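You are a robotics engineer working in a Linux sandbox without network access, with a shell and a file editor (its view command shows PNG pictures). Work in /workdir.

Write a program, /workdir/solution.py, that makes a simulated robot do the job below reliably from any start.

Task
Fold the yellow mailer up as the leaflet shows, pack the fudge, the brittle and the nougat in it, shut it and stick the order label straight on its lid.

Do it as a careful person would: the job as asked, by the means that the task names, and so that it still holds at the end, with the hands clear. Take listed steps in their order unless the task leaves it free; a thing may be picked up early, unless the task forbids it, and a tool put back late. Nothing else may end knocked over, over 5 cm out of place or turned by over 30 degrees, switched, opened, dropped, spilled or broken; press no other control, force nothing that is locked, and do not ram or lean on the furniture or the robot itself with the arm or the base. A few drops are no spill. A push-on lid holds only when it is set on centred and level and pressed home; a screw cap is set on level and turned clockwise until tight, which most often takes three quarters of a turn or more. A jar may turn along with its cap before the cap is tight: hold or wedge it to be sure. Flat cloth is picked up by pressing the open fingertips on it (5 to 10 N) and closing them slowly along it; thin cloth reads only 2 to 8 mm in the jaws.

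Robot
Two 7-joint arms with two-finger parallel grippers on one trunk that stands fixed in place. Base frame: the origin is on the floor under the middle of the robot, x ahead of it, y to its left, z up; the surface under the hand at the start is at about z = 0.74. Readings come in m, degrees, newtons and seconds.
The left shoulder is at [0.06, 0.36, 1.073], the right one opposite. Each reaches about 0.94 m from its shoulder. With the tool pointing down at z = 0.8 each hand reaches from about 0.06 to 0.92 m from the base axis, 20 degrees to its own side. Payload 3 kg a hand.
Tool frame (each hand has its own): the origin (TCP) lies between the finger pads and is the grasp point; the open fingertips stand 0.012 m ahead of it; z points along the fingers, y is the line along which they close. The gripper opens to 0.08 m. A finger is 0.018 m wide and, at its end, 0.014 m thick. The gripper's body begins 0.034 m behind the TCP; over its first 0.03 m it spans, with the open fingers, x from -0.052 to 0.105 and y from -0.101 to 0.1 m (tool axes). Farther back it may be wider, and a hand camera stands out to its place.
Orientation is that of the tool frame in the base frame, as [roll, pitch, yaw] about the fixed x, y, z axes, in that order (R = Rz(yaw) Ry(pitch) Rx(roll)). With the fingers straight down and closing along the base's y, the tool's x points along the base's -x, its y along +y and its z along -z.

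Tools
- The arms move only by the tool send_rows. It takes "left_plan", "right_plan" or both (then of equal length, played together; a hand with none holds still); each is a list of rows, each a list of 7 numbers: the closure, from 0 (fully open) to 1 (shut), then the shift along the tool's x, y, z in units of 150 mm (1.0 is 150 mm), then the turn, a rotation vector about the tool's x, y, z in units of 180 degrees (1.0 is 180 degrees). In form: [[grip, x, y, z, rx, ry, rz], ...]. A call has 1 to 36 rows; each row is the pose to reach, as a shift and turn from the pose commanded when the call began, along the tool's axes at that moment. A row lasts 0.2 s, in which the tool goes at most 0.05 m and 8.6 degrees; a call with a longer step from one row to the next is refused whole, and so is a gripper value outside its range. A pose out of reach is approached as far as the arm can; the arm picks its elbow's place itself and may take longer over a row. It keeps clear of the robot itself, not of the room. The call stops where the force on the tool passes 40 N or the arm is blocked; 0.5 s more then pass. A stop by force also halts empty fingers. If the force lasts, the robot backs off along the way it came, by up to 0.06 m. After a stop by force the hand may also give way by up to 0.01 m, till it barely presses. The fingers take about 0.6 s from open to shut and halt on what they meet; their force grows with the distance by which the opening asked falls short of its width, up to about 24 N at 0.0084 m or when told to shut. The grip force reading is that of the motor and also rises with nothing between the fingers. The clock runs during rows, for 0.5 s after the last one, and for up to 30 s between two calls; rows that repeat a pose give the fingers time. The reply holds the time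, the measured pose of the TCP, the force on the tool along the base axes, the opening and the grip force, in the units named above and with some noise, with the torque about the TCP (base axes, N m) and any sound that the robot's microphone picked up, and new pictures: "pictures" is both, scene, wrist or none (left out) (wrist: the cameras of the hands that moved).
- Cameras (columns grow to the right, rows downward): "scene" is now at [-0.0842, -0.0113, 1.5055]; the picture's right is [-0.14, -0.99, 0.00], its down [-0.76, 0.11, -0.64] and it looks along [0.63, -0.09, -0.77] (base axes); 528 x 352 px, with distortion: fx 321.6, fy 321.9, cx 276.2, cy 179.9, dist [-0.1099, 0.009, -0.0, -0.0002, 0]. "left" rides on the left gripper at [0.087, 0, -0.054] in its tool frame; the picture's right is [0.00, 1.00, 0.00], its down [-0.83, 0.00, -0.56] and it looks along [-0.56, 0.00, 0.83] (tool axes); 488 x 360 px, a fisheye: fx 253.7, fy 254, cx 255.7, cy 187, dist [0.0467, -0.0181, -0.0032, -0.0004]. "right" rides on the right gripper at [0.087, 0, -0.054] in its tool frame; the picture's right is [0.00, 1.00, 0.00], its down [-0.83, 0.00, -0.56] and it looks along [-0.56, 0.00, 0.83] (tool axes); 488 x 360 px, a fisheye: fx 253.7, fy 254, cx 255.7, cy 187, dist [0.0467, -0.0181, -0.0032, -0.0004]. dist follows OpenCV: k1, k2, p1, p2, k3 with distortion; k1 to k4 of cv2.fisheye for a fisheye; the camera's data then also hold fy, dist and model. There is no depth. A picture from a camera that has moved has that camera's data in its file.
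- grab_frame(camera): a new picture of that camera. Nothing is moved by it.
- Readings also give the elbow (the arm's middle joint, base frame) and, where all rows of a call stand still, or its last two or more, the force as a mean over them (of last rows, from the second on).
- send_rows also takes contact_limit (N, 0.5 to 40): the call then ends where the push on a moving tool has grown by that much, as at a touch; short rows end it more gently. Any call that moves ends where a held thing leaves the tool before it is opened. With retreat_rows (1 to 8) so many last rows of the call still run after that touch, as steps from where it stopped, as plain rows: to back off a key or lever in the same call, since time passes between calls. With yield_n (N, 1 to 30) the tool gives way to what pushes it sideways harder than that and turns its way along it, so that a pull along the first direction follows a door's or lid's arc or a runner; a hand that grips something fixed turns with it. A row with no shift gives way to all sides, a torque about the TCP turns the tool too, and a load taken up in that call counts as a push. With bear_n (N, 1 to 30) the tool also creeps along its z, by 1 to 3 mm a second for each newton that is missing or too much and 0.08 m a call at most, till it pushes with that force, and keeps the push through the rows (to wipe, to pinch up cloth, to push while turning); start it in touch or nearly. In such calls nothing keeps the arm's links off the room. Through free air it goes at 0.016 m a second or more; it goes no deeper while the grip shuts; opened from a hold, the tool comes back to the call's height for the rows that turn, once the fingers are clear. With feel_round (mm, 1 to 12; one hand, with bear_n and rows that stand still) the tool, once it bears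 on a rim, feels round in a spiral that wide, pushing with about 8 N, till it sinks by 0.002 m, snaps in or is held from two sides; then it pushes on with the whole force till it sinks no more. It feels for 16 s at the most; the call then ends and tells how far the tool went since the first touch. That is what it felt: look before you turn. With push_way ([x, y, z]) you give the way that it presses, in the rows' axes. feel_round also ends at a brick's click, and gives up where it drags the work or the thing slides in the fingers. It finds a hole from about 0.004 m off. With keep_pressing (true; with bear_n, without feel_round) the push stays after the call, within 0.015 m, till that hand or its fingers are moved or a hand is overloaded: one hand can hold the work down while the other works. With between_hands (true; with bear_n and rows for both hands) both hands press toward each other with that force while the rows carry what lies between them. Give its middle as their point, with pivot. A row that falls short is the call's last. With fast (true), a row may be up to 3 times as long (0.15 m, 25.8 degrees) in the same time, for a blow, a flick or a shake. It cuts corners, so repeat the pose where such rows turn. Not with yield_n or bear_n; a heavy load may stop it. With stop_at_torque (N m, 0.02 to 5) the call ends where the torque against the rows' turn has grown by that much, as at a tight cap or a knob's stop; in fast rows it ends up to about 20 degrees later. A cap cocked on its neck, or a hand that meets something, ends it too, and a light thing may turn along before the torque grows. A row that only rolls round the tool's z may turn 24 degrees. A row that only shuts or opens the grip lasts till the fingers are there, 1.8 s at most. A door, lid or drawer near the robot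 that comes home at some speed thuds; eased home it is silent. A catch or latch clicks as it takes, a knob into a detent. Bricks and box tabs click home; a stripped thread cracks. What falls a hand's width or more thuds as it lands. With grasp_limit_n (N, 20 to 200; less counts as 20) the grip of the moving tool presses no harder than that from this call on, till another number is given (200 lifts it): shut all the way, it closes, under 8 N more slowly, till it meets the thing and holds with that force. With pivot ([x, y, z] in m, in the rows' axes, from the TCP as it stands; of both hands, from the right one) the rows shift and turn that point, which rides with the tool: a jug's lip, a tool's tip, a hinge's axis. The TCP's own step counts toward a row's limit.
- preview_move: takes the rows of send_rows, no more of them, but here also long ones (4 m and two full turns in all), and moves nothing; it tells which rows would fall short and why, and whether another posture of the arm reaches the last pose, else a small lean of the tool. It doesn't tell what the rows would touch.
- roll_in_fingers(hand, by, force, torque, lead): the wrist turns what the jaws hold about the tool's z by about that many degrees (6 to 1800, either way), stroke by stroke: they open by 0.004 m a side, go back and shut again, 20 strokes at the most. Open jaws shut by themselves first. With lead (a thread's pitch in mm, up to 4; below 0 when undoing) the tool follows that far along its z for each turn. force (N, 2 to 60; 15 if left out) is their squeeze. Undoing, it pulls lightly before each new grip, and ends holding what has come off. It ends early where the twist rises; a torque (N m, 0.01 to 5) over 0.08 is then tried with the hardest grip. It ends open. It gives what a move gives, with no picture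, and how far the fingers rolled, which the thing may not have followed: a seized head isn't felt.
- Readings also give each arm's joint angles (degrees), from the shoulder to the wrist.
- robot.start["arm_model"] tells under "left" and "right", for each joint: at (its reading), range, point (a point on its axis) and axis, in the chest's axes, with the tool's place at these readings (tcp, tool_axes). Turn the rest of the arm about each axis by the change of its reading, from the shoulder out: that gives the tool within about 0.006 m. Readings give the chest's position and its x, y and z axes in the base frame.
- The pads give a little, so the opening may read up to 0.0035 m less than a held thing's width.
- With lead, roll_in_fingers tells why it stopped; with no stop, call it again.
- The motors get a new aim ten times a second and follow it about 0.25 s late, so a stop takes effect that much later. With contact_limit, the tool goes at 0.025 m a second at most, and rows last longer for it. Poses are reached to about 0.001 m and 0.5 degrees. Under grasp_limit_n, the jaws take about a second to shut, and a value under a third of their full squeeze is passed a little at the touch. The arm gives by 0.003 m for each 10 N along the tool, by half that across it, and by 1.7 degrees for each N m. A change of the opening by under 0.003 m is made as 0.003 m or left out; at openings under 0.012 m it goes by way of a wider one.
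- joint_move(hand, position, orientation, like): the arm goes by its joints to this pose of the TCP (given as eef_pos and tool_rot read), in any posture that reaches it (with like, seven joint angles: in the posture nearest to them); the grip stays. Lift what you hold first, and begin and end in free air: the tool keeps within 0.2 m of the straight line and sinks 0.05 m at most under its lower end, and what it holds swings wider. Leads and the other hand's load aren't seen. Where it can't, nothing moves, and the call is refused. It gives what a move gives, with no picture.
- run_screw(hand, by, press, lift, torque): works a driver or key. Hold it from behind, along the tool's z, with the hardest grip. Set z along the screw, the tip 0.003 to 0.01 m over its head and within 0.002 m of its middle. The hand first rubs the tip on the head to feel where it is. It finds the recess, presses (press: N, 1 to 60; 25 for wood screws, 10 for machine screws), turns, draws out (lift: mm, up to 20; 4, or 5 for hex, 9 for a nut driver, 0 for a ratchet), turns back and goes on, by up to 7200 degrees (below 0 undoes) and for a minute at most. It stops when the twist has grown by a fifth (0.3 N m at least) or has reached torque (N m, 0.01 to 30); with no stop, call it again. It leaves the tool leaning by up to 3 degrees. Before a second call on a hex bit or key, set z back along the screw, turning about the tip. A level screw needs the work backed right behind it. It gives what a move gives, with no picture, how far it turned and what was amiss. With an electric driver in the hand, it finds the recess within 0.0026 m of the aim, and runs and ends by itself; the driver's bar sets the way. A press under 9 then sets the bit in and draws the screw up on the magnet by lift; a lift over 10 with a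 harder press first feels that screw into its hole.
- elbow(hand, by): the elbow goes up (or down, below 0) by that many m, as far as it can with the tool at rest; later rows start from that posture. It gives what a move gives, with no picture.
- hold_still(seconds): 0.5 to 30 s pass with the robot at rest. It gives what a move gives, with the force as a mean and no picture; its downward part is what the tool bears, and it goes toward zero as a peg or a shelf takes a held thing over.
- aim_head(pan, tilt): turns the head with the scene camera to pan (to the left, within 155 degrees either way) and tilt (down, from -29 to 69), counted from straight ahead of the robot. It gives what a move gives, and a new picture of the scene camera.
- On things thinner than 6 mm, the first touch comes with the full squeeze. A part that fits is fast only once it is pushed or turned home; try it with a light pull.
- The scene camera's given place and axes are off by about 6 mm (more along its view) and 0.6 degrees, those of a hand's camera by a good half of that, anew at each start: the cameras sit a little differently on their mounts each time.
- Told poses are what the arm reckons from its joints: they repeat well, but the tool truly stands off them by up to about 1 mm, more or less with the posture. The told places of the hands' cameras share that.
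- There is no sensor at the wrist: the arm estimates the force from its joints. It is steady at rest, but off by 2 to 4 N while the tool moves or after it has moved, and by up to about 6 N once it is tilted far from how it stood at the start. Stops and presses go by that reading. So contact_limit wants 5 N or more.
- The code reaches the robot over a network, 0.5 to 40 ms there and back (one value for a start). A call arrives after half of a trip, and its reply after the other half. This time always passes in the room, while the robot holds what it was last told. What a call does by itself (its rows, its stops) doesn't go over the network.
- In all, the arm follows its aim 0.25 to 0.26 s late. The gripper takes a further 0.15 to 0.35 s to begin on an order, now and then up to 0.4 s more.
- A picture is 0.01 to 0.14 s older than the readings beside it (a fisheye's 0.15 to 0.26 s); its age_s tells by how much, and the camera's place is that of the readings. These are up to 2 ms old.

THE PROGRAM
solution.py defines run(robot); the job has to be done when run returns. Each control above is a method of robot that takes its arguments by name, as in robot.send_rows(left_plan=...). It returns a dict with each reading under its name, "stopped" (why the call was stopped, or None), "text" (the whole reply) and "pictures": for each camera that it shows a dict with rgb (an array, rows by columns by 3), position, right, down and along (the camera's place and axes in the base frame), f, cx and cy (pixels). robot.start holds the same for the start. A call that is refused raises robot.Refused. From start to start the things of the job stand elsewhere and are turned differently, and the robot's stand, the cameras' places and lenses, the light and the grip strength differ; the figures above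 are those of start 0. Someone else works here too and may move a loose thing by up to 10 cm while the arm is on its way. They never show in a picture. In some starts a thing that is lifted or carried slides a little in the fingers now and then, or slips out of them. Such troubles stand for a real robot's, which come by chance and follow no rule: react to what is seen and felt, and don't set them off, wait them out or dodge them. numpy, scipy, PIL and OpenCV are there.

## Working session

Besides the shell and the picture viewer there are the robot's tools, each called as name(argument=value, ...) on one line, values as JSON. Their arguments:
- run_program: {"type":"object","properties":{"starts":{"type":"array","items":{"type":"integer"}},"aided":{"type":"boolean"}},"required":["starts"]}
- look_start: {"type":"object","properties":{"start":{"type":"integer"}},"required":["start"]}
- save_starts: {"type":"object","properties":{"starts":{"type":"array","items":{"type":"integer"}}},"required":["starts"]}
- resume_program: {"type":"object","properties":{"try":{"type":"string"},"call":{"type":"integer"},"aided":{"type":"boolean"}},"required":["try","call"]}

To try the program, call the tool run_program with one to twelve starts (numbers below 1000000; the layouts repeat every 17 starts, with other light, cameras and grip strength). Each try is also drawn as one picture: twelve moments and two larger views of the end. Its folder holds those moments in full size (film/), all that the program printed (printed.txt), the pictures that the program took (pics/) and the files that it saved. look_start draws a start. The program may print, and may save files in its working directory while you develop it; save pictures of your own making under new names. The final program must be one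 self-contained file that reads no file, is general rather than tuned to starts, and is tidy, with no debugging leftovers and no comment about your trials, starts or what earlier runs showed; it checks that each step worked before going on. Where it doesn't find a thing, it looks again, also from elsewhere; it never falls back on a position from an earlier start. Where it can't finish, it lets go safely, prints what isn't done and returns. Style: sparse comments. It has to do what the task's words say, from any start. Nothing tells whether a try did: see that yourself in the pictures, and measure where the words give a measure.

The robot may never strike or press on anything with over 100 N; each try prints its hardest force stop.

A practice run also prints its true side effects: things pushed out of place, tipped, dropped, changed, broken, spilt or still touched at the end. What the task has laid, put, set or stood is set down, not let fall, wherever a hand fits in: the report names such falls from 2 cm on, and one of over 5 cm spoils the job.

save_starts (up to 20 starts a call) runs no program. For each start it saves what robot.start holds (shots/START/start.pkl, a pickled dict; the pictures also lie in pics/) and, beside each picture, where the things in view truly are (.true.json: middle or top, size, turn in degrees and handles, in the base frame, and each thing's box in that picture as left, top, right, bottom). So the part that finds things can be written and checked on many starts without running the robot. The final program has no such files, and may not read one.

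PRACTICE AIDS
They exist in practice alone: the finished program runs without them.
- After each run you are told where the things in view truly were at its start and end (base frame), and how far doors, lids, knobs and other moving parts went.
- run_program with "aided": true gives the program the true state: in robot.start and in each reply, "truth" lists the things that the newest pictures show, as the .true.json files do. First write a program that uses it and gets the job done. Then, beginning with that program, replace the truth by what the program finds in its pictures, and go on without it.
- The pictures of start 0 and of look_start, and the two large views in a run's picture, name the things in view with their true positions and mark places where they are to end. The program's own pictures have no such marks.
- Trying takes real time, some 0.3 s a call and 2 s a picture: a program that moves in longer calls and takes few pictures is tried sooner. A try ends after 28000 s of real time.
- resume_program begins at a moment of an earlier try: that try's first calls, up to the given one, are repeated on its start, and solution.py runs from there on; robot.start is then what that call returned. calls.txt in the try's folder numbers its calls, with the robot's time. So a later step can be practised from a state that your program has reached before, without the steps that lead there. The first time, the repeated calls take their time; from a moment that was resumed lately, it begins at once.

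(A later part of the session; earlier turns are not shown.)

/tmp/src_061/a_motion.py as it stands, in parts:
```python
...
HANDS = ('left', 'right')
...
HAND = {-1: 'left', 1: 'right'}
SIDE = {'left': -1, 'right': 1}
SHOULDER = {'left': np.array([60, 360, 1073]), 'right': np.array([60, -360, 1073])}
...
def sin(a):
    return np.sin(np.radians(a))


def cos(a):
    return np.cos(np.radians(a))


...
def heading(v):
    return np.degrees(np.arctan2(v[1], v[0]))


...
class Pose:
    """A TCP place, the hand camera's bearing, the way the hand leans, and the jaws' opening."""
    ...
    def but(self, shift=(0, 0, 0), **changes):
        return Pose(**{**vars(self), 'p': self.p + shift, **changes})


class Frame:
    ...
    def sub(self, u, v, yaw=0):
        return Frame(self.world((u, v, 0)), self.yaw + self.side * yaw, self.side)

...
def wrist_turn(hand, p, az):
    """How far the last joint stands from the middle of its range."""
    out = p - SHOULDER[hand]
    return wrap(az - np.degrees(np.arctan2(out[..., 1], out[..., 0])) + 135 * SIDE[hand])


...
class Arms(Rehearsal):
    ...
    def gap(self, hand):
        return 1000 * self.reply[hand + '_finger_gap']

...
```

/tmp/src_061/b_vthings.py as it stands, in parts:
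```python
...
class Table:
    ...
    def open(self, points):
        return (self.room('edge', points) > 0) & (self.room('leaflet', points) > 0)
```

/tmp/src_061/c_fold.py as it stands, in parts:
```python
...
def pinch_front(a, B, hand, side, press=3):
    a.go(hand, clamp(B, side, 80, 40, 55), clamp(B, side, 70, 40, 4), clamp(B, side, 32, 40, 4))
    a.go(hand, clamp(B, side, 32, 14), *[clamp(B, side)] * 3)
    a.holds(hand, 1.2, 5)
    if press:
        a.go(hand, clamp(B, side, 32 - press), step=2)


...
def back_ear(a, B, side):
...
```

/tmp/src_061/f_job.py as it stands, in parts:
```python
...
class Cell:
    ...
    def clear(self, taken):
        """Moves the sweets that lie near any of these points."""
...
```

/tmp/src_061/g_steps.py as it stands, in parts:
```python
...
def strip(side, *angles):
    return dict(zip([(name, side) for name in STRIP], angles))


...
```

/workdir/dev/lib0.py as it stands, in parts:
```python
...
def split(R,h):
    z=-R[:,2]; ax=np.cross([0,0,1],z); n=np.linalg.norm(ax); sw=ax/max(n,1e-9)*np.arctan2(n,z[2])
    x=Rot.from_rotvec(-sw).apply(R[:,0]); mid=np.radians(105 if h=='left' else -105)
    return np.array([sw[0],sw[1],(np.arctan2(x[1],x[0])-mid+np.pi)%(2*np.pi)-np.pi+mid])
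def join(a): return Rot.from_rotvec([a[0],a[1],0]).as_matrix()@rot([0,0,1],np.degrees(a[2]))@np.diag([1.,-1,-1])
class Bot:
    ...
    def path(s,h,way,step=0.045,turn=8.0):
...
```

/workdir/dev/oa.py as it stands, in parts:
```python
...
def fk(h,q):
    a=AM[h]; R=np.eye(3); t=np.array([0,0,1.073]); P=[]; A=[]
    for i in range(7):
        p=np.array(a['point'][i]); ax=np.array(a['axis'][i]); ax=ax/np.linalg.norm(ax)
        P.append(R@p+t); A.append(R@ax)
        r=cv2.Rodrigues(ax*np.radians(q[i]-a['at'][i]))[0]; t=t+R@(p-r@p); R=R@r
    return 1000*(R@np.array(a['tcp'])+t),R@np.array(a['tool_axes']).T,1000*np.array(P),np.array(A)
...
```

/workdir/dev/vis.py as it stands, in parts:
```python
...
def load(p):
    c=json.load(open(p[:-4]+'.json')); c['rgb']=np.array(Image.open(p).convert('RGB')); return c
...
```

```bash
cd /workdir; cat > dev/oa2.py <<'E'
import sys; sys.path.insert(0,'dev')
from oa import *
from scipy.optimize import least_squares
D=[d for f in sorted(glob.glob('runs/062_start*/oa.pkl')) for d in pickle.load(open(f,'rb'))]
N=[d for d in D if d['tag']=='near' and 'other arm' in d['text'] and 'force' not in d['text'][:250].split('time_s')[0]]
def frames(h,q):
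    p,R,P,A=fk(h,q); w=P[5]; f=A[4]*np.sign(A[4]@(P[3]-w)); z=R[:,2]
    o=P[6]-w; o-=z*(o@z); o/=np.linalg.norm(o)
    return dict(p=p,R=R,w=w,f=f,s=A[5],o=o,z=z,e=P[3])
def sd(a,b,c,d):
    u,v,w=b-a,d-c,a-c; A,B,C,Dd,E=((x*y).sum(-1) for x,y in((u,u),(u,v),(v,v),(u,w),(v,w)))
    s=np.clip((B*E-C*Dd)/np.maximum(A*C-B*B,1e-6),0,1); t=np.clip((B*s+E)/np.maximum(C,1e-6),0,1); s=np.clip((B*t-Dd)/np.maximum(A,1e-6),0,1)
    return np.linalg.norm(w+s[...,None]*u-t[...,None]*v,axis=-1)
NAMES='l5a l5b l5c l6 l7 l7b hand hand2 cam box fing'.split()
X0=np.array([[0,310,0,210,60],[80,200,80,60,25],[0,0,90,0,55],[-10,0,45,0,50],[0,-230,0,-130,48],[60,-128,30,0,30],[72,-75,0,0,35],[85,-48,0,0,20],[87,-55,70,-80,28],[-36,-60,-36,-90,22],[0,0,0,-30,16]],float)
def caps(F,X,gap):
    p,R,w,f,s,o,z=(F[k] for k in 'p R w f s o z'.split()); x,y=R[...,0],R[...,1]; C=[]
    for i in (0,1,2): C.append((w+s*X[i,0]+f*X[i,1],w+s*X[i,2]+f*X[i,3]))
    C.append((w+o*X[3,0]+z*X[3,1],w+o*X[3,2]+z*X[3,3]))
    C.append((p+z*X[4,1]+o*X[4,0],p+z*X[4,3]+o*X[4,2]))
    C.append((p+z*X[5,1]+x*X[5,0]*.7+y*X[5,2],p+z*X[5,1]+x*X[5,3]))
    for i in (6,7): C.append((p+z*X[i,1]+y*(X[i,0]+X[i,3])+x*X[i,2],p+z*X[i,1]-y*(X[i,0]-X[i,3])+x*X[i,2]))
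    for i in (8,9): C.append((p+x*X[i,0]+z*X[i,1],p+x*X[i,2]+z*X[i,3]))
    C.append((p+y*(gap[...,None]/2+8)+z*X[10,1],p-y*(gap[...,None]/2+8)+z*X[10,1]))
    return np.array(C).transpose(2,0,1,3)
def stack(S,h):
    Fs=[frames(h,d['q'][h]) for d in S]; return {k:np.array([F[k] for F in Fs]) for k in Fs[0]},np.array([d['gap'][h] for d in S])
def dist(L,R,X):
    a,b=caps(L[0],X,L[1]),caps(R[0],X,R[1])
    return sd(a[:,:,None,0],a[:,:,None,1],b[:,None,:,0],b[:,None,:,1])-X[:,4][:,None]-X[:,4]
if __name__=='__main__':
    print(len(N),len([d for d in D if d['tag']=='near'])); print(N[0]['text'][:420])
    L,R=stack(N,'left'),stack(N,'right')
    for sg in (1,-1):
        X=X0.copy(); X[1:3,[0,2]]*=sg; m=dist(L,R,X).reshape(len(N),-1).min(1); print(sg,np.percentile(m,[2,10,25,50,75,90,98]).round())
        r=least_squares(lambda x:np.r_[(dist(L,R,x[1:].reshape(-1,5)).reshape(len(N),-1).min(1)-x[0])/4,(x[1:]-X.ravel())/12],np.r_[20,X.ravel()],loss='soft_l1')
        X=r.x[1:].reshape(-1,5); d=dist(L,R,X); m=d.reshape(len(N),-1).min(1); print(round(r.x[0]),np.percentile(m,[2,10,25,50,75,90,98]).round())
        k=d.reshape(len(N),-1).argmin(1); cnt=np.bincount(np.r_[k//11,k%11],minlength=11)
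        print({n:(list(map(int,x.round())),int(c)) for n,x,c in zip(NAMES,X,cnt)}); np.save(f'dev/caps{sg}.npy',r.x)
E
python dev/oa2.py
```

```text
134 216
time_s: 18.5
left_eef_pos: [0.5763, 0.134, 0.9294]
left_tool_rot: [178.7, 0.5, 44.7]
left_contact_force: [0.5, 2.0, 0.1]
left_ft_torque: [-0.25, 0.04, -0.14]
left_finger_gap: 0.0
left_grip_force: 16.9
left_joint angles: [-25.6, 20.3, 50.0, 123.7, -21.2, 43.8, -97.4]
left_elbow: [0.231, 0.3721, 1.3511]
left hand out of reach, approached as far as the arm can: row 6 (row 6: the arm would meet the other arm; short by 0.
1 [-20. -12.  -7.  -0.  21.  37.  50.]
4 [-28. -11.  -1.   4.   9.  21.  38.]
{'l5a': ([0, 310, 0, 210, 60], 0), 'l5b': ([80, 200, 80, 60, 25], 0), 'l5c': ([0, 0, 76, -14, 62], 24), 'l6': ([-10, 0, 45, 0, 50], 0), 'l7': ([-3, -232, -19, -136, 66], 100), 'l7b': ([57, -131, 31, 0, 27], 0), 'hand': ([79, -84, 0, 3, 24], 85), 'hand2': ([65, -34, -1, -7, 23], 22), 'cam': ([100, -62, 71, -81, 10], 2), 'box': ([-39, -55, -51, -114, 16], 33), 'fing': ([0, 1, 0, -30, 22], 2)}
-1 [-19. -12.  -6.   1.  21.  40.  55.]
3 [-22. -10.  -2.   3.   8.  18.  41.]
{'l5a': ([0, 310, 0, 210, 60], 0), 'l5b': ([-80, 200, -80, 60, 25], 0), 'l5c': ([0, 0, -84, -5, 60], 17), 'l6': ([-10, 0, 45, 0, 50], 0), 'l7': ([13, -236, -4, -134, 58], 115), 'l7b': ([57, -133, 37, 0, 31], 2), 'hand': ([78, -90, 3, 5, 23], 50), 'hand2': ([83, -43, -5, 1, 16], 43), 'cam': ([99, -59, 72, -82, 8], 2), 'box': ([-49, -72, -31, -87, 19], 32), 'fing': ([0, 33, 0, -30, 23], 7)}
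```

```bash
cd /workdir; cat > dev/oa3.py <<'E'
import sys; sys.path.insert(0,'dev')
from oa2 import *
L,R=stack(N,'left'),stack(N,'right'); X=X0.copy(); d=dist(L,R,X); m=d.reshape(len(N),-1).min(1); k=d.reshape(len(N),-1).argmin(1)
for i in np.argsort(m)[::6]:
    s=N[i]; t=[l for l in s['text'].split('\n') if 'arm' in l]
    print(round(m[i]),NAMES[k[i]//11],NAMES[k[i]%11],[ (fk(h,s['q'][h])[0]-s['p0'][h][0]).round().astype(int).tolist() for h in('left','right')],[round(s['q'][h][2]-s['q0'][h][2]) for h in('left','right')],re.sub('hand out of reach, approached as far as the arm can|the arm would meet ','',' '.join(t))[:70])
E
python dev/oa3.py
```

```text
-26 hand l5c [[-1, -124, 0], [0, 134, 0]] [6, 8] left : row 5 (row 5: the other arm; short by 0.008 m and 0.0 degrees)
-16 l7 cam [[0, -167, -1], [1, 176, 0]] [5, 4] left : row 7 (row 7: the other arm; short by 0.018 m and 0.0 degrees)
-13 hand hand [[7, -142, -1], [4, 142, -4]] [-114, 2] left : row 7 (row 7: the other arm; short by 0.019 m and 0.0 degrees)
-11 hand2 hand [[-1, -111, 0], [1, 110, 1]] [6, 6] left : row 6 (row 6: the other arm; short by 0.01 m and 0.0 degrees)
-9 hand2 box [[2, -147, -1], [5, 152, 0]] [-21, 4] left : row 6 (row 6: the other arm; short by 0.004 m and 0.0 degrees)
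-8 hand hand [[4, -156, 0], [10, 158, -1]] [3, 26] left : row 7 (row 7: the other arm; short by 0.01 m and 0.0 degrees)
-6 hand hand [[0, -122, 0], [-1, 131, 1]] [99, 29] left : row 5 (row 5: the other arm; short by 0.01 m and 0.0 degrees)
-5 hand hand [[4, -115, -2], [4, 109, -4]] [55, 3] left : row 7 (row 7: the other arm; short by 0.019 m and 0.0 degrees)
-4 box hand [[2, -143, -1], [-1, 146, 0]] [86, 2] left : row 7 (row 7: the other arm; short by 0.01 m and 0.0 degrees)
-3 hand2 l7 [[-1, -170, 1], [0, 175, 1]] [9, 5] left : row 7 (row 7: the other arm; short by 0.015 m and 0.0 degrees)
-2 hand hand [[0, -78, -1], [1, 78, 1]] [4, 103] left : row 5 (row 5: the other arm; short by 0.019 m and 0.0 degrees)
0 hand hand [[0, -99, 1], [0, 102, -1]] [4, -73] left : row 5 (row 5: the other arm; short by 0.021 m and 0.0 degrees)
4 hand hand [[7, -119, -1], [3, 118, -3]] [84, 6] left : row 6 (row 6: the other arm; short by 0.019 m and 0.0 degrees)
9 box l5c [[-1, -127, 0], [1, 125, 0]] [8, 32] left : row 6 (row 6: the other arm; short by 0.01 m and 0.0 degrees)
12 l7 hand [[-1, -96, -1], [0, 88, 0]] [57, 0] left : row 4 (row 4: the other arm; short by 0.009 m and 0.0 degrees)
16 box box [[0, -145, 1], [1, 145, -1]] [47, 55] left : row 7 (row 7: the other arm; short by 0.01 m and 0.0 degrees)
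20 l7 hand [[-1, -135, 0], [-1, 137, 0]] [7, 66] left : row 7 (row 7: the other arm; short by 0.02 m and 0.0 degrees)
22 box hand [[0, -117, 0], [1, 117, 0]] [94, 4] left : row 6 (row 6: the other arm; short by 0.01 m and 0.0 degrees)
27 box l5c [[-1, -112, 2], [0, 112, 1]] [7, 3] left : row 6 (row 6: the other arm; short by 0.019 m and 0.0 degrees)
32 box box [[1, -124, 1], [1, 123, 0]] [81, 60] left : row 6 (row 6: the other arm; short by 0.01 m and 0.0 degrees)
37 hand l5c [[0, -123, 1], [0, 123, 1]] [6, 36] left : row 6 (row 6: the other arm; short by 0.01 m and 0.0 degrees)
44 l7 l7 [[-1, -74, -1], [-1, 73, 1]] [4, 41] left : row 4 (row 4: the other arm; short by 0.01 m and 0.0 degrees)
57 hand hand [[0, -83, -2], [1, 83, 1]] [96, 4] left : row 5 (row 5: the other arm; short by 0.019 m and 0.0 degrees)
```

```bash
cd /workdir; cat > dev/oa4.py <<'E'
import sys; sys.path.insert(0,'dev')
from oa2 import *
def ik(h,q,p,R,n=4,pull=0):
    q=np.array(q,float); lim=np.array(AM[h]['range'])
    for _ in range(n):
        p0,R0,P,A=fk(h,q); e=np.r_[(p-p0)/1000,0.3*cv2.Rodrigues(R@R0.T)[0].ravel()]
        J=np.vstack([np.cross(A,(p0-P)/1000).T,0.3*A.T]); Ji=J.T@np.linalg.inv(J@J.T+1e-5*np.eye(6))
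        q=np.clip(q+np.clip(np.degrees(Ji@e),-12,12),lim[:,0],lim[:,1])
    return q
if __name__=='__main__':
    S=[]
    for d in D:
        if d['tag']!='near': continue
        Q={}
        for h in('left','right'):
            q=d['q0'][h]; Q[h]=[]
            for p,R in d['paths'][h]: q=ik(h,q,p,R); Q[h].append(q)
        r=[int(x) for x in re.findall(r'row (\d+): the arm would meet the other',d['text'])]; r=min(r) if r else None
        n=len(Q['left']); last=(r-1 if r else n)-1
        sw=max(abs(Q[h][max(last,0)][2]-d['q'][h][2]) for h in Q)
        S.append(dict(Q=Q,r=r,sw=sw,gap=d['gap'],ok=d['ok'],stop='stopped' in d['text'],n=n))
    pickle.dump(S,open('dev/oaS.pkl','wb'))
    print([round(s['sw']) for s in S if not s['r'] and not s['stop']]); print([round(s['sw']) for s in S if s['r'] and not s['stop']]); print(sum(s['stop'] for s in S))
    print(set(re.sub(r'\d+','#',l)[:110] for d in D for l in d['text'].split('\n') if 'stopped' in l))
    print([(d['tag'],[round(d['q'][h][2]-d['q0'][h][2]) for h in d['q']]) for d in D if 'passed its' in d['text']][:24])
E
python dev/oa4.py
```

```text
[56, 17, 9, 22, 35, 5, 9, 86, 1, 1, 4, 5, 23, 25, 37, 2, 1, 47, 61, 2, 39, 76, 29, 54, 38, 75, 37, 11, 89, 87, 79, 93, 91, 34, 95, 95, 99, 78, 5, 114, 87, 23, 42, 91, 100, 24, 117, 64, 35, 113, 99, 17, 91, 37, 92, 11, 64, 62, 73, 8, 2, 1, 43, 4, 93, 86, 49, 76, 81, 37, 3, 77, 17, 73, 28, 77, 37, 10, 46, 31, 1, 88]
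[90, 66, 49, 72, 27, 2, 46, 2, 2, 89, 48, 2, 79, 85, 60, 49, 22, 101, 65, 37, 87, 2, 37, 50, 60, 3, 74, 36, 68, 59, 2, 37, 38, 54, 2, 75, 80, 84, 91, 53, 81, 0, 1, 0, 88, 68, 92, 56, 2, 97, 90, 87, 97, 0, 1, 77, 75, 61, 65, 21, 82, 1, 94, 1, 66, 2, 17, 1, 77, 84, 73, 85, 3, 1, 3, 90, 94, 89, 2, 78, 3, 4, 30, 2, 53, 61, 2, 39, 1, 1, 51, 75, 88, 66, 85, 61, 1, 88, 58, 1, 125, 1, 70, 27, 67, 81, 25, 23, 60, 31, 82, 43, 2, 22, 74, 33, 27, 1, 1, 30, 1, 1, 0, 76, 63, 81, 77, 28, 18, 1, 84, 2, 95, 79]
0
set()
[]
```

```bash
cd /workdir; cat > dev/oa5.py <<'E'
import sys; sys.path.insert(0,'dev')
from oa2 import *
S=pickle.load(open('dev/oaS.pkl','rb'))
def at(k):
    T=[dict(q={h:s['Q'][h][min(max(k(s),0),s['n']-1)] for h in s['Q']},gap=s['gap']) for s in S]; return stack(T,'left'),stack(T,'right')
last=at(lambda s:(s['r'] or 99)-1); before=at(lambda s:(s['r'] or 99)-2)
sw=np.array([s['sw']>7 for s in S]); blk=np.array([bool(s['r']) for s in S])
def dd(LR,X,sl,sr):
    L,R=LR; XL,XR=X.copy(),X.copy(); XL[:3,[0,2]]*=sl; XR[:3,[0,2]]*=sr
    a,b=caps(L[0],XL,L[1]),caps(R[0],XR,R[1])
    return sd(a[:,:,None,0],a[:,:,None,1],b[:,None,:,0],b[:,None,:,1])-X[:,4][:,None]-X[:,4]
for sl,sr in((1,1),(-1,-1),(1,-1),(-1,1)):
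    d=dd(last,X0,sl,sr).reshape(len(S),-1).min(1); e=dd(before,X0,sl,sr).reshape(len(S),-1).min(1)
    print(sl,sr,'swing: top',np.sort(d[sw])[-8:].round(),'clean:',np.sort(d[~sw&~blk])[:8].round(),'noswing before blk',np.sort(e[~sw&blk])[:8].round())
d=dd(last,X0,1,1); link=np.minimum(d[:,:4].min((1,2)),d[:,:,:4].min((1,2))); hand=d[:,4:,4:].min((1,2))
print('swing link',np.sort(link[sw])[-25:].round()); print('noswing link',np.sort(link[~sw])[:25].round()); print('noswing+blk hand',np.sort(hand[~sw&blk]).round());print('noblk hand',np.sort(hand[~blk])[:15].round())
E
python dev/oa5.py
```

```text
1 1 swing: top [-16. -15. -14. -12.  -3.   7.  13.  17.] clean: [-95. -67. -67. -65. -53. -53. -46. -41.] noswing before blk [-39. -30. -21. -21. -19. -12. -10.  -9.]
-1 -1 swing: top [ 5.  6. 13. 14. 18. 25. 31. 46.] clean: [-95. -67. -67. -65. -53. -53. -46. -41.] noswing before blk [-39. -30. -21. -21. -19. -12. -10.  -9.]
1 -1 swing: top [13. 13. 14. 17. 18. 25. 31. 46.] clean: [-95. -67. -67. -65. -53. -53. -46. -41.] noswing before blk [-39. -30. -21. -21. -19. -12. -10.  -9.]
-1 1 swing: top [-22. -21. -20. -17. -14. -12.  -3.   6.] clean: [-95. -67. -67. -66. -53. -53. -46. -41.] noswing before blk [-39. -30. -21. -21. -19. -12. -10.  -9.]
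swing link [ 8.  8.  8. 11. 15. 15. 17. 17. 20. 21. 23. 24. 25. 25. 25. 27. 29. 31.
 32. 34. 35. 42. 44. 54. 61.]
noswing link [-95. -64. -39. -33. -33. -33. -32. -31. -30. -29. -17. -16. -16. -13.
 -12. -12. -11. -11. -10. -10.  -7.  -7.  -4.  -2.  -1.]
noswing+blk hand [-56. -54. -54. -54. -51. -48. -48. -47. -46. -45. -39. -38. -38. -38.
 -38. -36. -35. -34. -32. -32. -31. -30. -30. -26. -25. -23. -22. -22.
 -22. -21. -18. -14.  -8.  -7.  -3.   0.   4.   8.  13.]
noblk hand [-81. -78. -75. -71. -69. -67. -67. -66. -65. -64. -64. -63. -62. -62.
 -62.]
```

```bash
cd /workdir; cat > dev/arm.py <<'E'
"""Batched arm model: clearance between the arms over a grid of placements."""
import sys,glob,pickle,numpy as np
sys.path.insert(0,'/workdir/dev')
def load():
    g={'rep':lambda *a:None,'log':lambda *a:None}
    exec(''.join(open(f).read() for f in sorted(glob.glob('/workdir/src/*.py'))),g); return g
from oa2 import caps,sd,X0,NAMES,AM
from scipy.spatial.transform import Rotation as Rot
def bfk(h,q):
    a=AM[h]; n=len(q); R=np.tile(np.eye(3),(n,1,1)); t=np.tile([0,0,1073.],(n,1)); P=[]; A=[]
    for i in range(7):
        p=1000*np.array(a['point'][i]); ax=np.array(a['axis'][i]); ax=ax/np.linalg.norm(ax); P.append(R@p+t); A.append(R@ax)
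        K=np.cross(np.eye(3),ax); th=np.radians(q[:,i]-a['at'][i])[:,None,None]; r=np.eye(3)+np.sin(th)*K+(1-np.cos(th))*(K@K)
        t=t+(R@(p-r@p)[...,None])[...,0]; R=R@r
    return R@(1000*np.array(a['tcp']))+t,R@np.array(a['tool_axes']).T,np.stack(P,1),np.stack(A,1)
def bik(h,q,p,R,n=2,pull=0):
    lim=np.array(AM[h]['range'])
    for _ in range(n):
        p0,R0,P,A=bfk(h,q); E=R@R0.transpose(0,2,1); e=np.c_[(p-p0)/1000,.15*np.c_[E[:,2,1]-E[:,1,2],E[:,0,2]-E[:,2,0],E[:,1,0]-E[:,0,1]]]
        J=np.concatenate([np.cross(A,(p0[:,None]-P)/1000),.3*A],2).transpose(0,2,1); Ji=J.transpose(0,2,1)@np.linalg.inv(J@J.transpose(0,2,1)+1e-5*np.eye(6))
        z=np.zeros(q.shape); z[:,2]=-pull*np.radians(q[:,2]); z=z[...,None]
        q=np.clip(q+np.clip(np.degrees((Ji@e[...,None]+z-Ji@(J@z))[...,0]),-15,15),lim[:,0],lim[:,1])
    return q,np.linalg.norm(e,axis=1)*1000
def bframes(h,q):
    p,R,P,A=bfk(h,q); w=P[:,5]; f=A[:,4]*np.sign((A[:,4]*(P[:,3]-w)).sum(1))[:,None]; z=R[:,:,2]
    o=P[:,6]-w; o-=z*(o*z).sum(1)[:,None]; o/=np.linalg.norm(o,axis=1)[:,None]
    return dict(p=p,R=R,w=w,f=f,s=A[:,5],o=o,z=z)
XL=X0.copy(); XL[:3,[0,2]]*=-1
def clearance(q,gap):
    a,b=(caps(bframes(h,q[h]),X,np.full(len(q[h]),gap[h])) for h,X in(('left',XL),('right',X0)))
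    d=sd(a[:,:,None,0],a[:,:,None,1],b[:,None,:,0],b[:,None,:,1])-X0[:,4][:,None]-X0[:,4]
    link=np.minimum(d[:,:4].min((1,2)),d[:,:,:4].min((1,2))); return link,d[:,4:,4:].min((1,2))
def trial(g,play,places,pull=.15):
    """places: (n,3) x,y,yaw. Returns per place: link clearance, hand clearance, IK miss, max|j5|, and the step of the least clearance."""
    r=g['Rehearsal'](); play(r,g['ROOM']); places=np.array(places,float); n=len(places); Z=Rot.from_euler('z',places[:,2:],degrees=True).as_matrix(); O=np.c_[places[:,:2],np.zeros(n)]
    q={}; last={}; gap={}; out=np.c_[np.full((n,2),999.),np.zeros((n,3))]
    for k,s in enumerate(r.steps):
        new=[h for h in s if last.get(h) is not s[h]]
        for h in new:
            P=s[h]; p=Z@P.p+O; R=Z@P.R; gap[h]=P.gap if P.gap is not None else gap.get(h,0)
            if h not in q:
                sd_=g['SIDE'][h]; out_=p-g['SHOULDER'][h]; b=np.degrees(np.arctan2(out_[:,1],out_[:,0])); best=None
                for j7 in(-170,-110,-45,20,80):
                    c,e=bik(h,np.c_[sd_*b,np.tile([25,0,125,0,30,j7],(n,1))],p,R,14,.4)
                    e=e+abs(c[:,6]+45)/100+abs(c[:,4])/50
                    if best is None: best,q[h]=e,c
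                    else: q[h]=np.where((e<best)[:,None],c,q[h]); best=np.minimum(e,best)
            far=h in last and (np.linalg.norm(last[h].p-P.p)>30 or np.trace(last[h].R.T@P.R)<2.95)
            q[h],e=bik(h,q[h],p,R,9 if far else 3,pull); last[h]=P
            out[:,2]=np.maximum(out[:,2],e); out[:,3]=np.maximum(out[:,3],abs(q[h][:,4]))
        if len(q)==2 and new:
            l,hh=clearance(q,gap); m=np.minimum(l,hh); out[:,4]=np.where(m<out[:,:2].min(1),k,out[:,4]); out[:,0]=np.minimum(out[:,0],l); out[:,1]=np.minimum(out[:,1],hh)
    return out,r.steps
def table(g,name,play,xs,ys,yaws,**k):
    P=[(x,y,w) for w in yaws for x in xs for y in ys]; o,steps=trial(g,play,P,**k); o=o.reshape(len(yaws),len(xs),len(ys),5)
    print(f'{name}: hands {o[...,1].min():.0f}..{o[...,1].max():.0f}; worst step {np.bincount(o[...,4].astype(int).ravel()).argmax()}/{len(steps)}')
    for i,x in enumerate(xs): print(f' x{x}',' |'.join(''.join(f"{min(c[0],99):4.0f}" if c[2]<4 else '   X' for c in o[j,i]) for j in range(len(yaws))))
E
cat > dev/arm1.py <<'E'
from arm import *
g=load(); globals().update(g)
xs=(480,530,580,630); ys=(-60,0,60,120); yaws=(-105,-90,-75)
F={'front':90,'back':80,'lid':5}
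for side in(1,-1):
  for G in(back_ear,front_ear,lean_lid,first_side if side>0 else second_side):
    def play(a,B):
        pinch_front(a,B,HAND[-side],-side); a.steps=a.steps[-1:]; G(a,B,side,*([{**F,**strip(side,0,0,0)}] if 'side' in G.__name__ else []))
    table(g,f'{G.__name__} {side}',play,xs,ys,yaws)
E
cd dev; time python arm1.py; sed -n 1,110p ../src/d_lid.py
```

```text
back_ear 1: hands 13..13; worst step 27/35
 x480    4  10  10  11 |  19  18  16   6 | -31 -25 -11   7
 x530    5  11  19  24 | -10  -4  -8 -12 | -31 -23  -9   8
 x580  -18 -35 -27 -17 |  -9 -11 -18 -20 | -29 -20  -7   2
 x630  -55 -50 -41 -29 |  -7 -17 -23 -24 | -26 -16  -3  -4
front_ear 1: hands 47..47; worst step 22/31
 x480   45  50  46  31 |  40  46  46  38 |  40  44  49  38
 x530   30  35  37  28 |  23  27  29  27 |  24  27  28  25
 x580   17   8   2 -11 |   9  12  14  15 |  12  12  12  10
 x630   -4   2   2  -9 |  -3   1   3   4 |   1   1  -1  -3
lean_lid 1: hands -14..78; worst step 7/20
 x480   96  88  75  61 |  92  99  99  89 |  71  78  84  89
 x530   89  80  70  58 |  88  95  97  88 |  68  74  80   X
 x580   82  46  33  20 |  84  92   X   X |  66   X   X   X
 x630   56  45   X   X |   X   X   X   X |   X   X   X   X
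first_side 1: hands -29..9; worst step 49/154
 x480   37   X  30  11 |  43  45  41  31 |  32   X  38  24
 x530   24  27  27  14 |  23  25  24  19 |  21  22  21  13
 x580   12  -2   0   1 |   6   8   7   6 |   9   7   4   0
 x630  -10  -8  -5  -2 |  -7  -5  -5  -6 |  -0  -4  -8 -12
back_ear -1: hands 13..13; worst step 27/35
 x480  -11 -25 -31 -25 |  16  18  19   7 |  10  10   4  18
 x530   -9 -23 -31 -30 |  -8  -4 -10 -27 |  19  11   5  -0
 x580   -7 -20 -29 -31 | -18 -11  -9 -23 | -27 -35 -18 -23
 x630   -3 -16 -26 -31 | -23 -16  -6 -18 | -41 -50 -55 -48
front_ear -1: hands 47..47; worst step 22/31
 x480   49  45  40  35 |  47  46  40  31 |  47  50  45  37
 x530   28  27  24  22 |  29  27  23  16 |  37  35  30  22
 x580   12  12  12  11 |  14  12   9   4 |   2   8  17  10
 x630   -1   1   1   1 |   3   1  -3  -7 |   2   2  -4 -11
lean_lid -1: hands 4..78; worst step 7/20
 x480   84  78  71  65 |  99  99  92  83 |  76  88  96  99
 x530   80  74  68  63 |  97  95  88  80 |  70  80  89  94
 x580    X   X  66  62 |   X  92  84  77 |  33  46  82  87
 x630    X   X   X   X |   X   X   X  75 |   X  45  57  67
second_side -1: hands -49..-2; worst step 48/140
 x480   52  46  41  27 |  43  45  43  39 |  29   X  37  32
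 x530   26  25  23  23 |  26  28  27  21 |  24  27  24  20
 x580    8  10  11  10 |  10  11   9   5 |  -5  -2  12   9
 x630   -6  -3  -1  -1 |  -4  -2  -4  -6 |  -6  -8 -10 -11


def on_lid(lid, s, n=0):
    """(v, h) of the point s along the lid and n off its inner face; lid is 0 when upright and 90 when shut."""
    return np.array([58.9 - s * sin(lid) - n * cos(lid), 60.9 + s * cos(lid) - n * sin(lid)])


def on_flap(lid, flap, r, n=0):
    return on_lid(lid, 114.3 + r * cos(flap) - n * sin(flap), r * sin(flap) + n * cos(flap))


def side_grip(B, side, h=36, gap=0, back=0):
    return B.half(side).pose((95, -33 - back, h), -90, (0, -14), gap)


def pinch_side(a, B, side):
    a.go(HAND[side], side_grip(B, side, 100, 50, 20), side_grip(B, side, 36, 50))
    a.go(HAND[side], side_grip(B, side, 36, 22), *[side_grip(B, side)] * 3)
    a.holds(HAND[side], 6, 14)
    a.go(HAND[side], side_grip(B, side, 33), step=2)


def flap_grip(B, side, lid, flap, gap=0, r=30):
    return B.half(side).pose((50, *on_flap(lid, flap, r)), 0, (0, -lid - flap), gap)


def pinch_flap(a, B, side, lid, flap):
    a.go(HAND[side], flap_grip(B, side, lid, flap, 76, 75), flap_grip(B, side, lid, flap, 76))
    a.go(HAND[side], flap_grip(B, side, lid, flap, 20), *[flap_grip(B, side, lid, flap)] * 3); rep(a, 'pinched')
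    a.holds(HAND[side], 1.2, 5)


def lean_lid(a, B, side, lid=5, by=27):
    """Sets the lid back, so that its wing is out of the rising side strip's way."""
    pinch_flap(a, B, side, lid, 0)
    a.go(HAND[side], *[flap_grip(B, side, lid - (lid + by) * t, 8 * t) for t in np.linspace(0, 1, 8)]); rep(a, 'leaned')
    a.wait(2)
    a.go(HAND[side], *[flap_grip(B, side, -8, 0, gap) for gap in (0, 50, 50, 50)], flap_grip(B, side, -8, 0, 50, 75))


def bend_flap(a, B, side, lid=0, flap=0):
    pinch_flap(a, B, side, lid, flap)
    a.go(HAND[side], *[flap_grip(B, side, lid - (lid + 35) * t, flap + (112 - flap) * t) for t in np.linspace(0, 1, 14)]); rep(a, 'bent')
    a.wait(3)
    a.go(HAND[side], flap_grip(B, side, -28, 90), *[flap_grip(B, side, -18, 66, gap) for gap in (0, 44, 44, 44)],
         flap_grip(B, side, -18, 66, 44, 85))


def turn_wing(a, B, side, lid=0, start=0):
    S, hand = B.half(side), HAND[side]

    def at(t, gap=0, out=0):
        r = 27 + out
        return S.pose((87 + r * cos(t), *on_lid(lid * (1 - t / 100), 78 + out, r * sin(t))), -t, (38 * cos(t), -38 * sin(t)), gap)
    a.go(hand, at(start, 70, 70), at(start, 70), at(start, 20), *[at(start)] * 3); rep(a, 'pinched')
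    a.holds(hand, 1.2, 5)
    a.go(hand, *map(at, arc(start, 100, 6))); rep(a, 'turned')
    a.wait(3)
    a.go(hand, *map(at, arc(92, 58, 9)), *[at(58, 40)] * 3, at(58, 40, 45))


def squeeze_wing(a, B, side):
    S, hand = B.half(side), HAND[side]

    def at(u, n, gap):
        return S.pose((u, *on_lid(0, 58, n)), 0, (64, 0), gap, at=(0, -gap / 2))
    a.go(hand, at(170, 15, 56).but((0, 0, 50)), at(125, 15, 56)); rep(a, 'beside')
    a.go(hand, at(78, 17, 56), step=8)
    a.go(hand, *[at(78, np.interp(gap, (25, 56), (22, 17)), gap) for gap in (45, 35, 25, 25, 25)], at(59, 22, 25), step=8)
    a.go(hand, *[at(59, 15.6, 17)] * 4); rep(a, 'squeezed')
    a.wait(3)
    a.go(hand, *[at(59, 20, 44)] * 3, at(125, 20, 44), at(190, 20, 44).but((0, 0, 60)))


def press_lid(a, B, side, start=72):
    def at(lid):
        return B.half(side).pose((20, *on_lid(lid, 88, -1.4)), 0, (0, -5), 70, at=(0, 35))
    a.go(HAND[side], *map(at, arc(start, 88, 3))); rep(a, 'l88')
    a.go(HAND[side], at(90).but((0, 0, -6)), step=1.5); rep(a, 'home')
    a.wait(3)
    a.go(HAND[side], at(90).but((0, 0, 8)), step=3)
    a.go(HAND[side], at(90).but((0, 0, 80)))


def shut_lid(a, B, side, start=-14):
    """Spans lid and flap like a tent, which steers the flap in behind the front wall."""
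    S, hand = B.half(side), HAND[side]

    def tent(lid, s, front, back):
        return S.pose((20, *on_lid(lid, s, (front - back) / 2)), 0, (0, -lid), front + back)

    def span(lid, flap=112, s=88):
        back, front = on_lid(lid, s, -1.4), on_flap(lid, flap, 30, -1.4)
        return S.pose((20, *(back + front) / 2), 0, (0, -heading(back - front)), np.linalg.norm(back - front))

    def leave(lid, lean, gap):
        return S.pose((20, *on_lid(lid, 88, -1.4)), 0, (0, -lean), gap, at=(0, gap / 2))
    a.go(hand, tent(start, 175, 24, 40), tent(start, 145, 24, 40))
    a.go(hand, tent(start, 108, 24, 40), tent(-8, 106, 26, 25), tent(-5, 105, 27, 12), *[span(-2, 110, 104)] * 3,
         span(-1, 111, 96), span(0), step=6); rep(a, 'span')
    release(a, B, HAND[-side])
    a.go(HAND[-side], side_grip(B, -side, 150, 40, 60).but(S.R @ (-110, 0, 0)))
    a.go(hand, *map(span, arc(3, 70, 3))); rep(a, 'l70')
    a.go(hand, leave(70, 20, 46), leave(71, 10, 56), *[leave(72, 5, 70)] * 2); rep(a, 'open')
    press_lid(a, B, side)


def label_grip(F, v, h, gap):
    """The lower finger's tip at the label's end. The hand comes from the side, but bends the label only lengthwise."""
    straight = F.pose((14, v, h), 180, (0, -38), gap, at=(0, -gap / 2))
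real	0m4.264s
user	0m4.334s
sys	0m0.104s
```

```bash
cd /workdir/dev; python - <<'E'
s=open('arm.py').read()
s=s.replace("def trial(g,play,places,pull=.15):","def trial(g,play,places,pull=0,out3=0):")
s=s.replace("""                for j7 in(-170,-110,-45,20,80):
                    c,e=bik(h,np.c_[sd_*b,np.tile([25,0,125,0,30,j7],(n,1))],p,R,14,.4)
                    e=e+abs(c[:,6]+45)/100+abs(c[:,4])/50
                    if best is None: best,q[h]=e,c
                    else: q[h]=np.where((e<best)[:,None],c,q[h]); best=np.minimum(e,best)
""","""                w=g['wrist_turn'](h,p,P.az+places[:,2]); top=p*(1,1,0)+(0,0,1005)
                q[h],e=bik(h,np.c_[sd_*b-out3,np.tile([10,out3,130,0,45],(n,1)),-45-sd_*w],top,Z@P.but(lean=(0,0)).R,10)
                for t in np.linspace(.2,1,5): q[h],e=bik(h,q[h],top+t*(p-top),Z@P.but(lean=P.lean*t).R,3)
""")
open('arm.py','w').write(s)
E
cat > arm1.py <<'E'
from arm import *
g=load(); globals().update(g)
for h in HANDS:
    for az in(180,-90*SIDE[h]):
        p=np.array([[500,-230*SIDE[h],1005.]]); b=heading((p-SHOULDER[h])[0]); w=wrist_turn(h,p,az)[0]
        print(h,az,round(w),bik(h,np.array([[SIDE[h]*b-25,10,25,130,0,45,-45-SIDE[h]*w]]),p,Pose(p[0],az).R[None],12)[0].round())
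xs=(480,540,600); ys=(-60,0,60,120); yaws=(-90,)
F={'front':90,'back':80,'lid':5}
for side in(1,):
  for G in(back_ear,front_ear,first_side):
   for o in(-15,0,15,30,45):
    def play(a,B):
        pinch_front(a,B,HAND[-side],-side); a.steps=a.steps[-1:]; G(a,B,side,*([{**F,**strip(side,0,0,0)}] if 'side' in G.__name__ else []))
    r=trial(g,play,[(x,y,-90) for x in xs for y in ys],out3=o)[0].reshape(3,4,5); print(G.__name__,o,' |'.join(''.join(f"{min(c[0],99):4.0f}" if c[2]<4 else '   X' for c in row) for row in r),'j5',r[...,3].max().round())
E
python arm1.py
```

```text
left 180 61 [[-11. -11.  27. 141.   7.  50.  11.]]
left 90 -29 [[-11. -11.  27. 141.   7.  50. -79.]]
right 180 -61 [[-11. -11.  27. 141.   7.  50.  11.]]
right -90 29 [[-11. -11.  27. 141.   7.  50. -79.]]
back_ear -15  -23 -53   X -87 | -20 -48 -75 -89 | -24 -47 -69 -83 j5 107.0
back_ear 0    X   X   X   X | -16 -33 -56 -75 | -15 -34 -52 -66 j5 119.0
back_ear 15   10  14   X   X | -13 -14 -33 -49 |  -6 -17 -31 -42 j5 131.0
back_ear 30   27   X   X -22 | -12   3  -7 -18 |  -1   1  -8 -14 j5 137.0
back_ear 45    X   X  14  10 |  -8   8  19  19 |   9  20  16  14 j5 109.0
front_ear -15  -40 -38 -23 -28 | -47 -41 -30 -15 | -50 -45 -36 -24 j5 53.0
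front_ear 0    7   1  -2 -12 |  -5  -7  -8  -5 | -14 -14 -13 -11 j5 41.0
front_ear 15   59  52  37  19 |  43  37  28  21 |  26  23  18  14 j5 21.0
front_ear 30   98  99  87  63 |  87  83  71  59 |  67  61  54  46 j5 34.0
front_ear 45   99  99  99  93 |  99  99  99  94 |  99  96  87  78 j5 45.0
first_side -15  -49 -60 -55 -52 | -56 -63 -61 -56 | -61 -67 -66 -58 j5 77.0
first_side 0    3 -13   X -40 | -18 -26 -35 -38 | -32 -37 -41 -41 j5 71.0
first_side 15   42  28   X   X |  20  11  -1 -11 |   1  -4 -11 -16 j5 66.0
first_side 30   77  66  48   X |  56  48  35  22 |  35  29  22  15 j5 64.0
first_side 45   99  99  85  22 |  83  78  71  61 |  66  61  54  47 j5 54.0
```

```bash
cd /workdir/dev; sed -i 's/np.c_\[sd_\*b-out3,np.tile(\[10,out3,130,0,45\]/np.c_[sd_*b-(o3:=out3[h] if isinstance(out3,dict) else out3),np.tile([10,o3,130,0,45]/' arm.py; cat > arm1.py <<'E'
from arm import *
g=load(); globals().update(g)
xs=(490,540,590,640); ys=(-60,0,60,120)
def play(a,B):
    pinch_front(a,B,'left',-1); a.steps=a.steps[-1:]; back_ear(a,B,1)
for oh,ow in((45,-15),(45,0),(45,15),(45,30),(45,45),(60,0),(60,30),(60,60),(75,75)):
    r=trial(g,play,[(x,y,-90) for x in xs for y in ys],out3={'left':oh,'right':ow})[0].reshape(4,4,5); print(oh,ow,' |'.join(''.join(f"{min(c[0],99):4.0f}" if c[2]<8 else '   X' for c in row) for row in r),'j5',r[...,3].mean(1).round())
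E
python arm1.py
```

```text
45 -15  -22  -5  12   7 | -20  -5  11   7 | -17  -3   6  -3 | -13  -0   2  -7 j5 [100.  85.  73.  63.]
45 0  -18   X   X   8 | -16  -1  14   9 | -12   2   7  -1 |  -7   6   3  -4 j5 [99. 79. 64. 53.]
45 15    7  11   X   8 | -13   1  15  10 |  -8   6   9   2 |  -1  13   6   0 j5 [110.  70.  54.  42.]
45 30   24   X   X   9 | -12   3  16  13 |  -3  12  11   8 |   8  15  10   7 j5 [98. 60. 42. 30.]
45 45    X   X  16  12 |  -8   8  19  19 |   6  20  17  15 |  18  20  16  13 j5 [78. 48. 32. 26.]
60 0  -18   X   X -14 | -16  -1  14  19 | -12   2  16  17 |  -7   6  15  10 j5 [99. 79. 64. 53.]
60 30   24   X   X -13 | -12   3  20  24 |  -3  12  26  26 |   8  22  23  21 j5 [98. 60. 43. 35.]
60 60  -17 -85  23  -4 |  -0  18  38  37 |  15  30  37  40 |  25  35  36  37 j5 [61. 42. 37. 35.]
75 75  -12 -92 -81 -49 |   8  25 -70 -42 |  27  43  59 -35 |  40  54  56  59 j5 [67. 54. 47. 40.]
```

```bash
cd /workdir/dev; python - <<'E'
s=open('arm.py').read()
s=s.replace("    link=np.minimum(d[:,:4]","    TR.append((d,{h:q[h].copy() for h in q}))\n    link=np.minimum(d[:,:4]").replace("XL=X0.copy()","TR=[]\nXL=X0.copy()")
s+='''
def trace(g,play,place,every=2,**k):
    TR.clear(); o,steps=trial(g,play,[place],**k)
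    for i,(d,q) in list(enumerate(TR))[::every]:
        e=d[0].copy(); hh=e[4:,4:].min(); e[4:,4:]=999; a,b=np.unravel_index(e.argmin(),e.shape); print(i,round(e.min()),NAMES[a],NAMES[b],'hands',round(hh),*[q[h][0].round().astype(int).tolist() for h in('left','right')])
'''
open('arm.py','w').write(s)
E
cat > arm1.py <<'E'
from arm import *
g=load(); globals().update(g)
def play(a,B):
    pinch_front(a,B,'left',-1); a.steps=a.steps[-1:]; back_ear(a,B,1)
trace(g,play,(540,0,-90),out3=35,every=3)
E
python arm1.py | sed 's/, /,/g'
```

```text
0 202 l7 l5c hands 203 [4,29,25,136,-19,14,-47] [-31,33,46,129,24,20,-119]
3 150 l7 l5c hands 162 [4,29,25,136,-19,14,-47] [-21,45,40,124,22,11,-118]
6 163 l7 l5c hands 170 [4,29,25,136,-19,14,-47] [-24,43,42,128,22,11,-120]
9 167 l7 l5c hands 171 [4,29,25,136,-19,14,-47] [-23,39,40,130,23,14,-116]
12 149 l7 l5c hands 157 [4,29,25,136,-19,14,-47] [-19,36,39,133,29,13,-104]
15 105 l7 l5c hands 109 [4,29,25,136,-19,14,-47] [-12,34,39,135,42,1,-85]
18 59 l7 l5c hands 52 [4,29,25,136,-19,14,-47] [1,33,33,132,55,-6,-66]
21 25 l7 l5c hands 25 [4,29,25,136,-19,14,-47] [28,31,8,129,56,0,-40]
24 12 l7 l5c hands 19 [4,29,25,136,-19,14,-47] [46,32,-10,127,49,7,-19]
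27 9 l7 l5c hands 18 [4,29,25,136,-19,14,-47] [49,32,-13,126,47,9,-15]
30 28 l7 l5c hands 27 [4,29,25,136,-19,14,-47] [26,31,11,129,58,-1,-45]
33 83 l7 l5c hands 72 [4,29,25,136,-19,14,-47] [7,21,27,137,61,3,-68]
```

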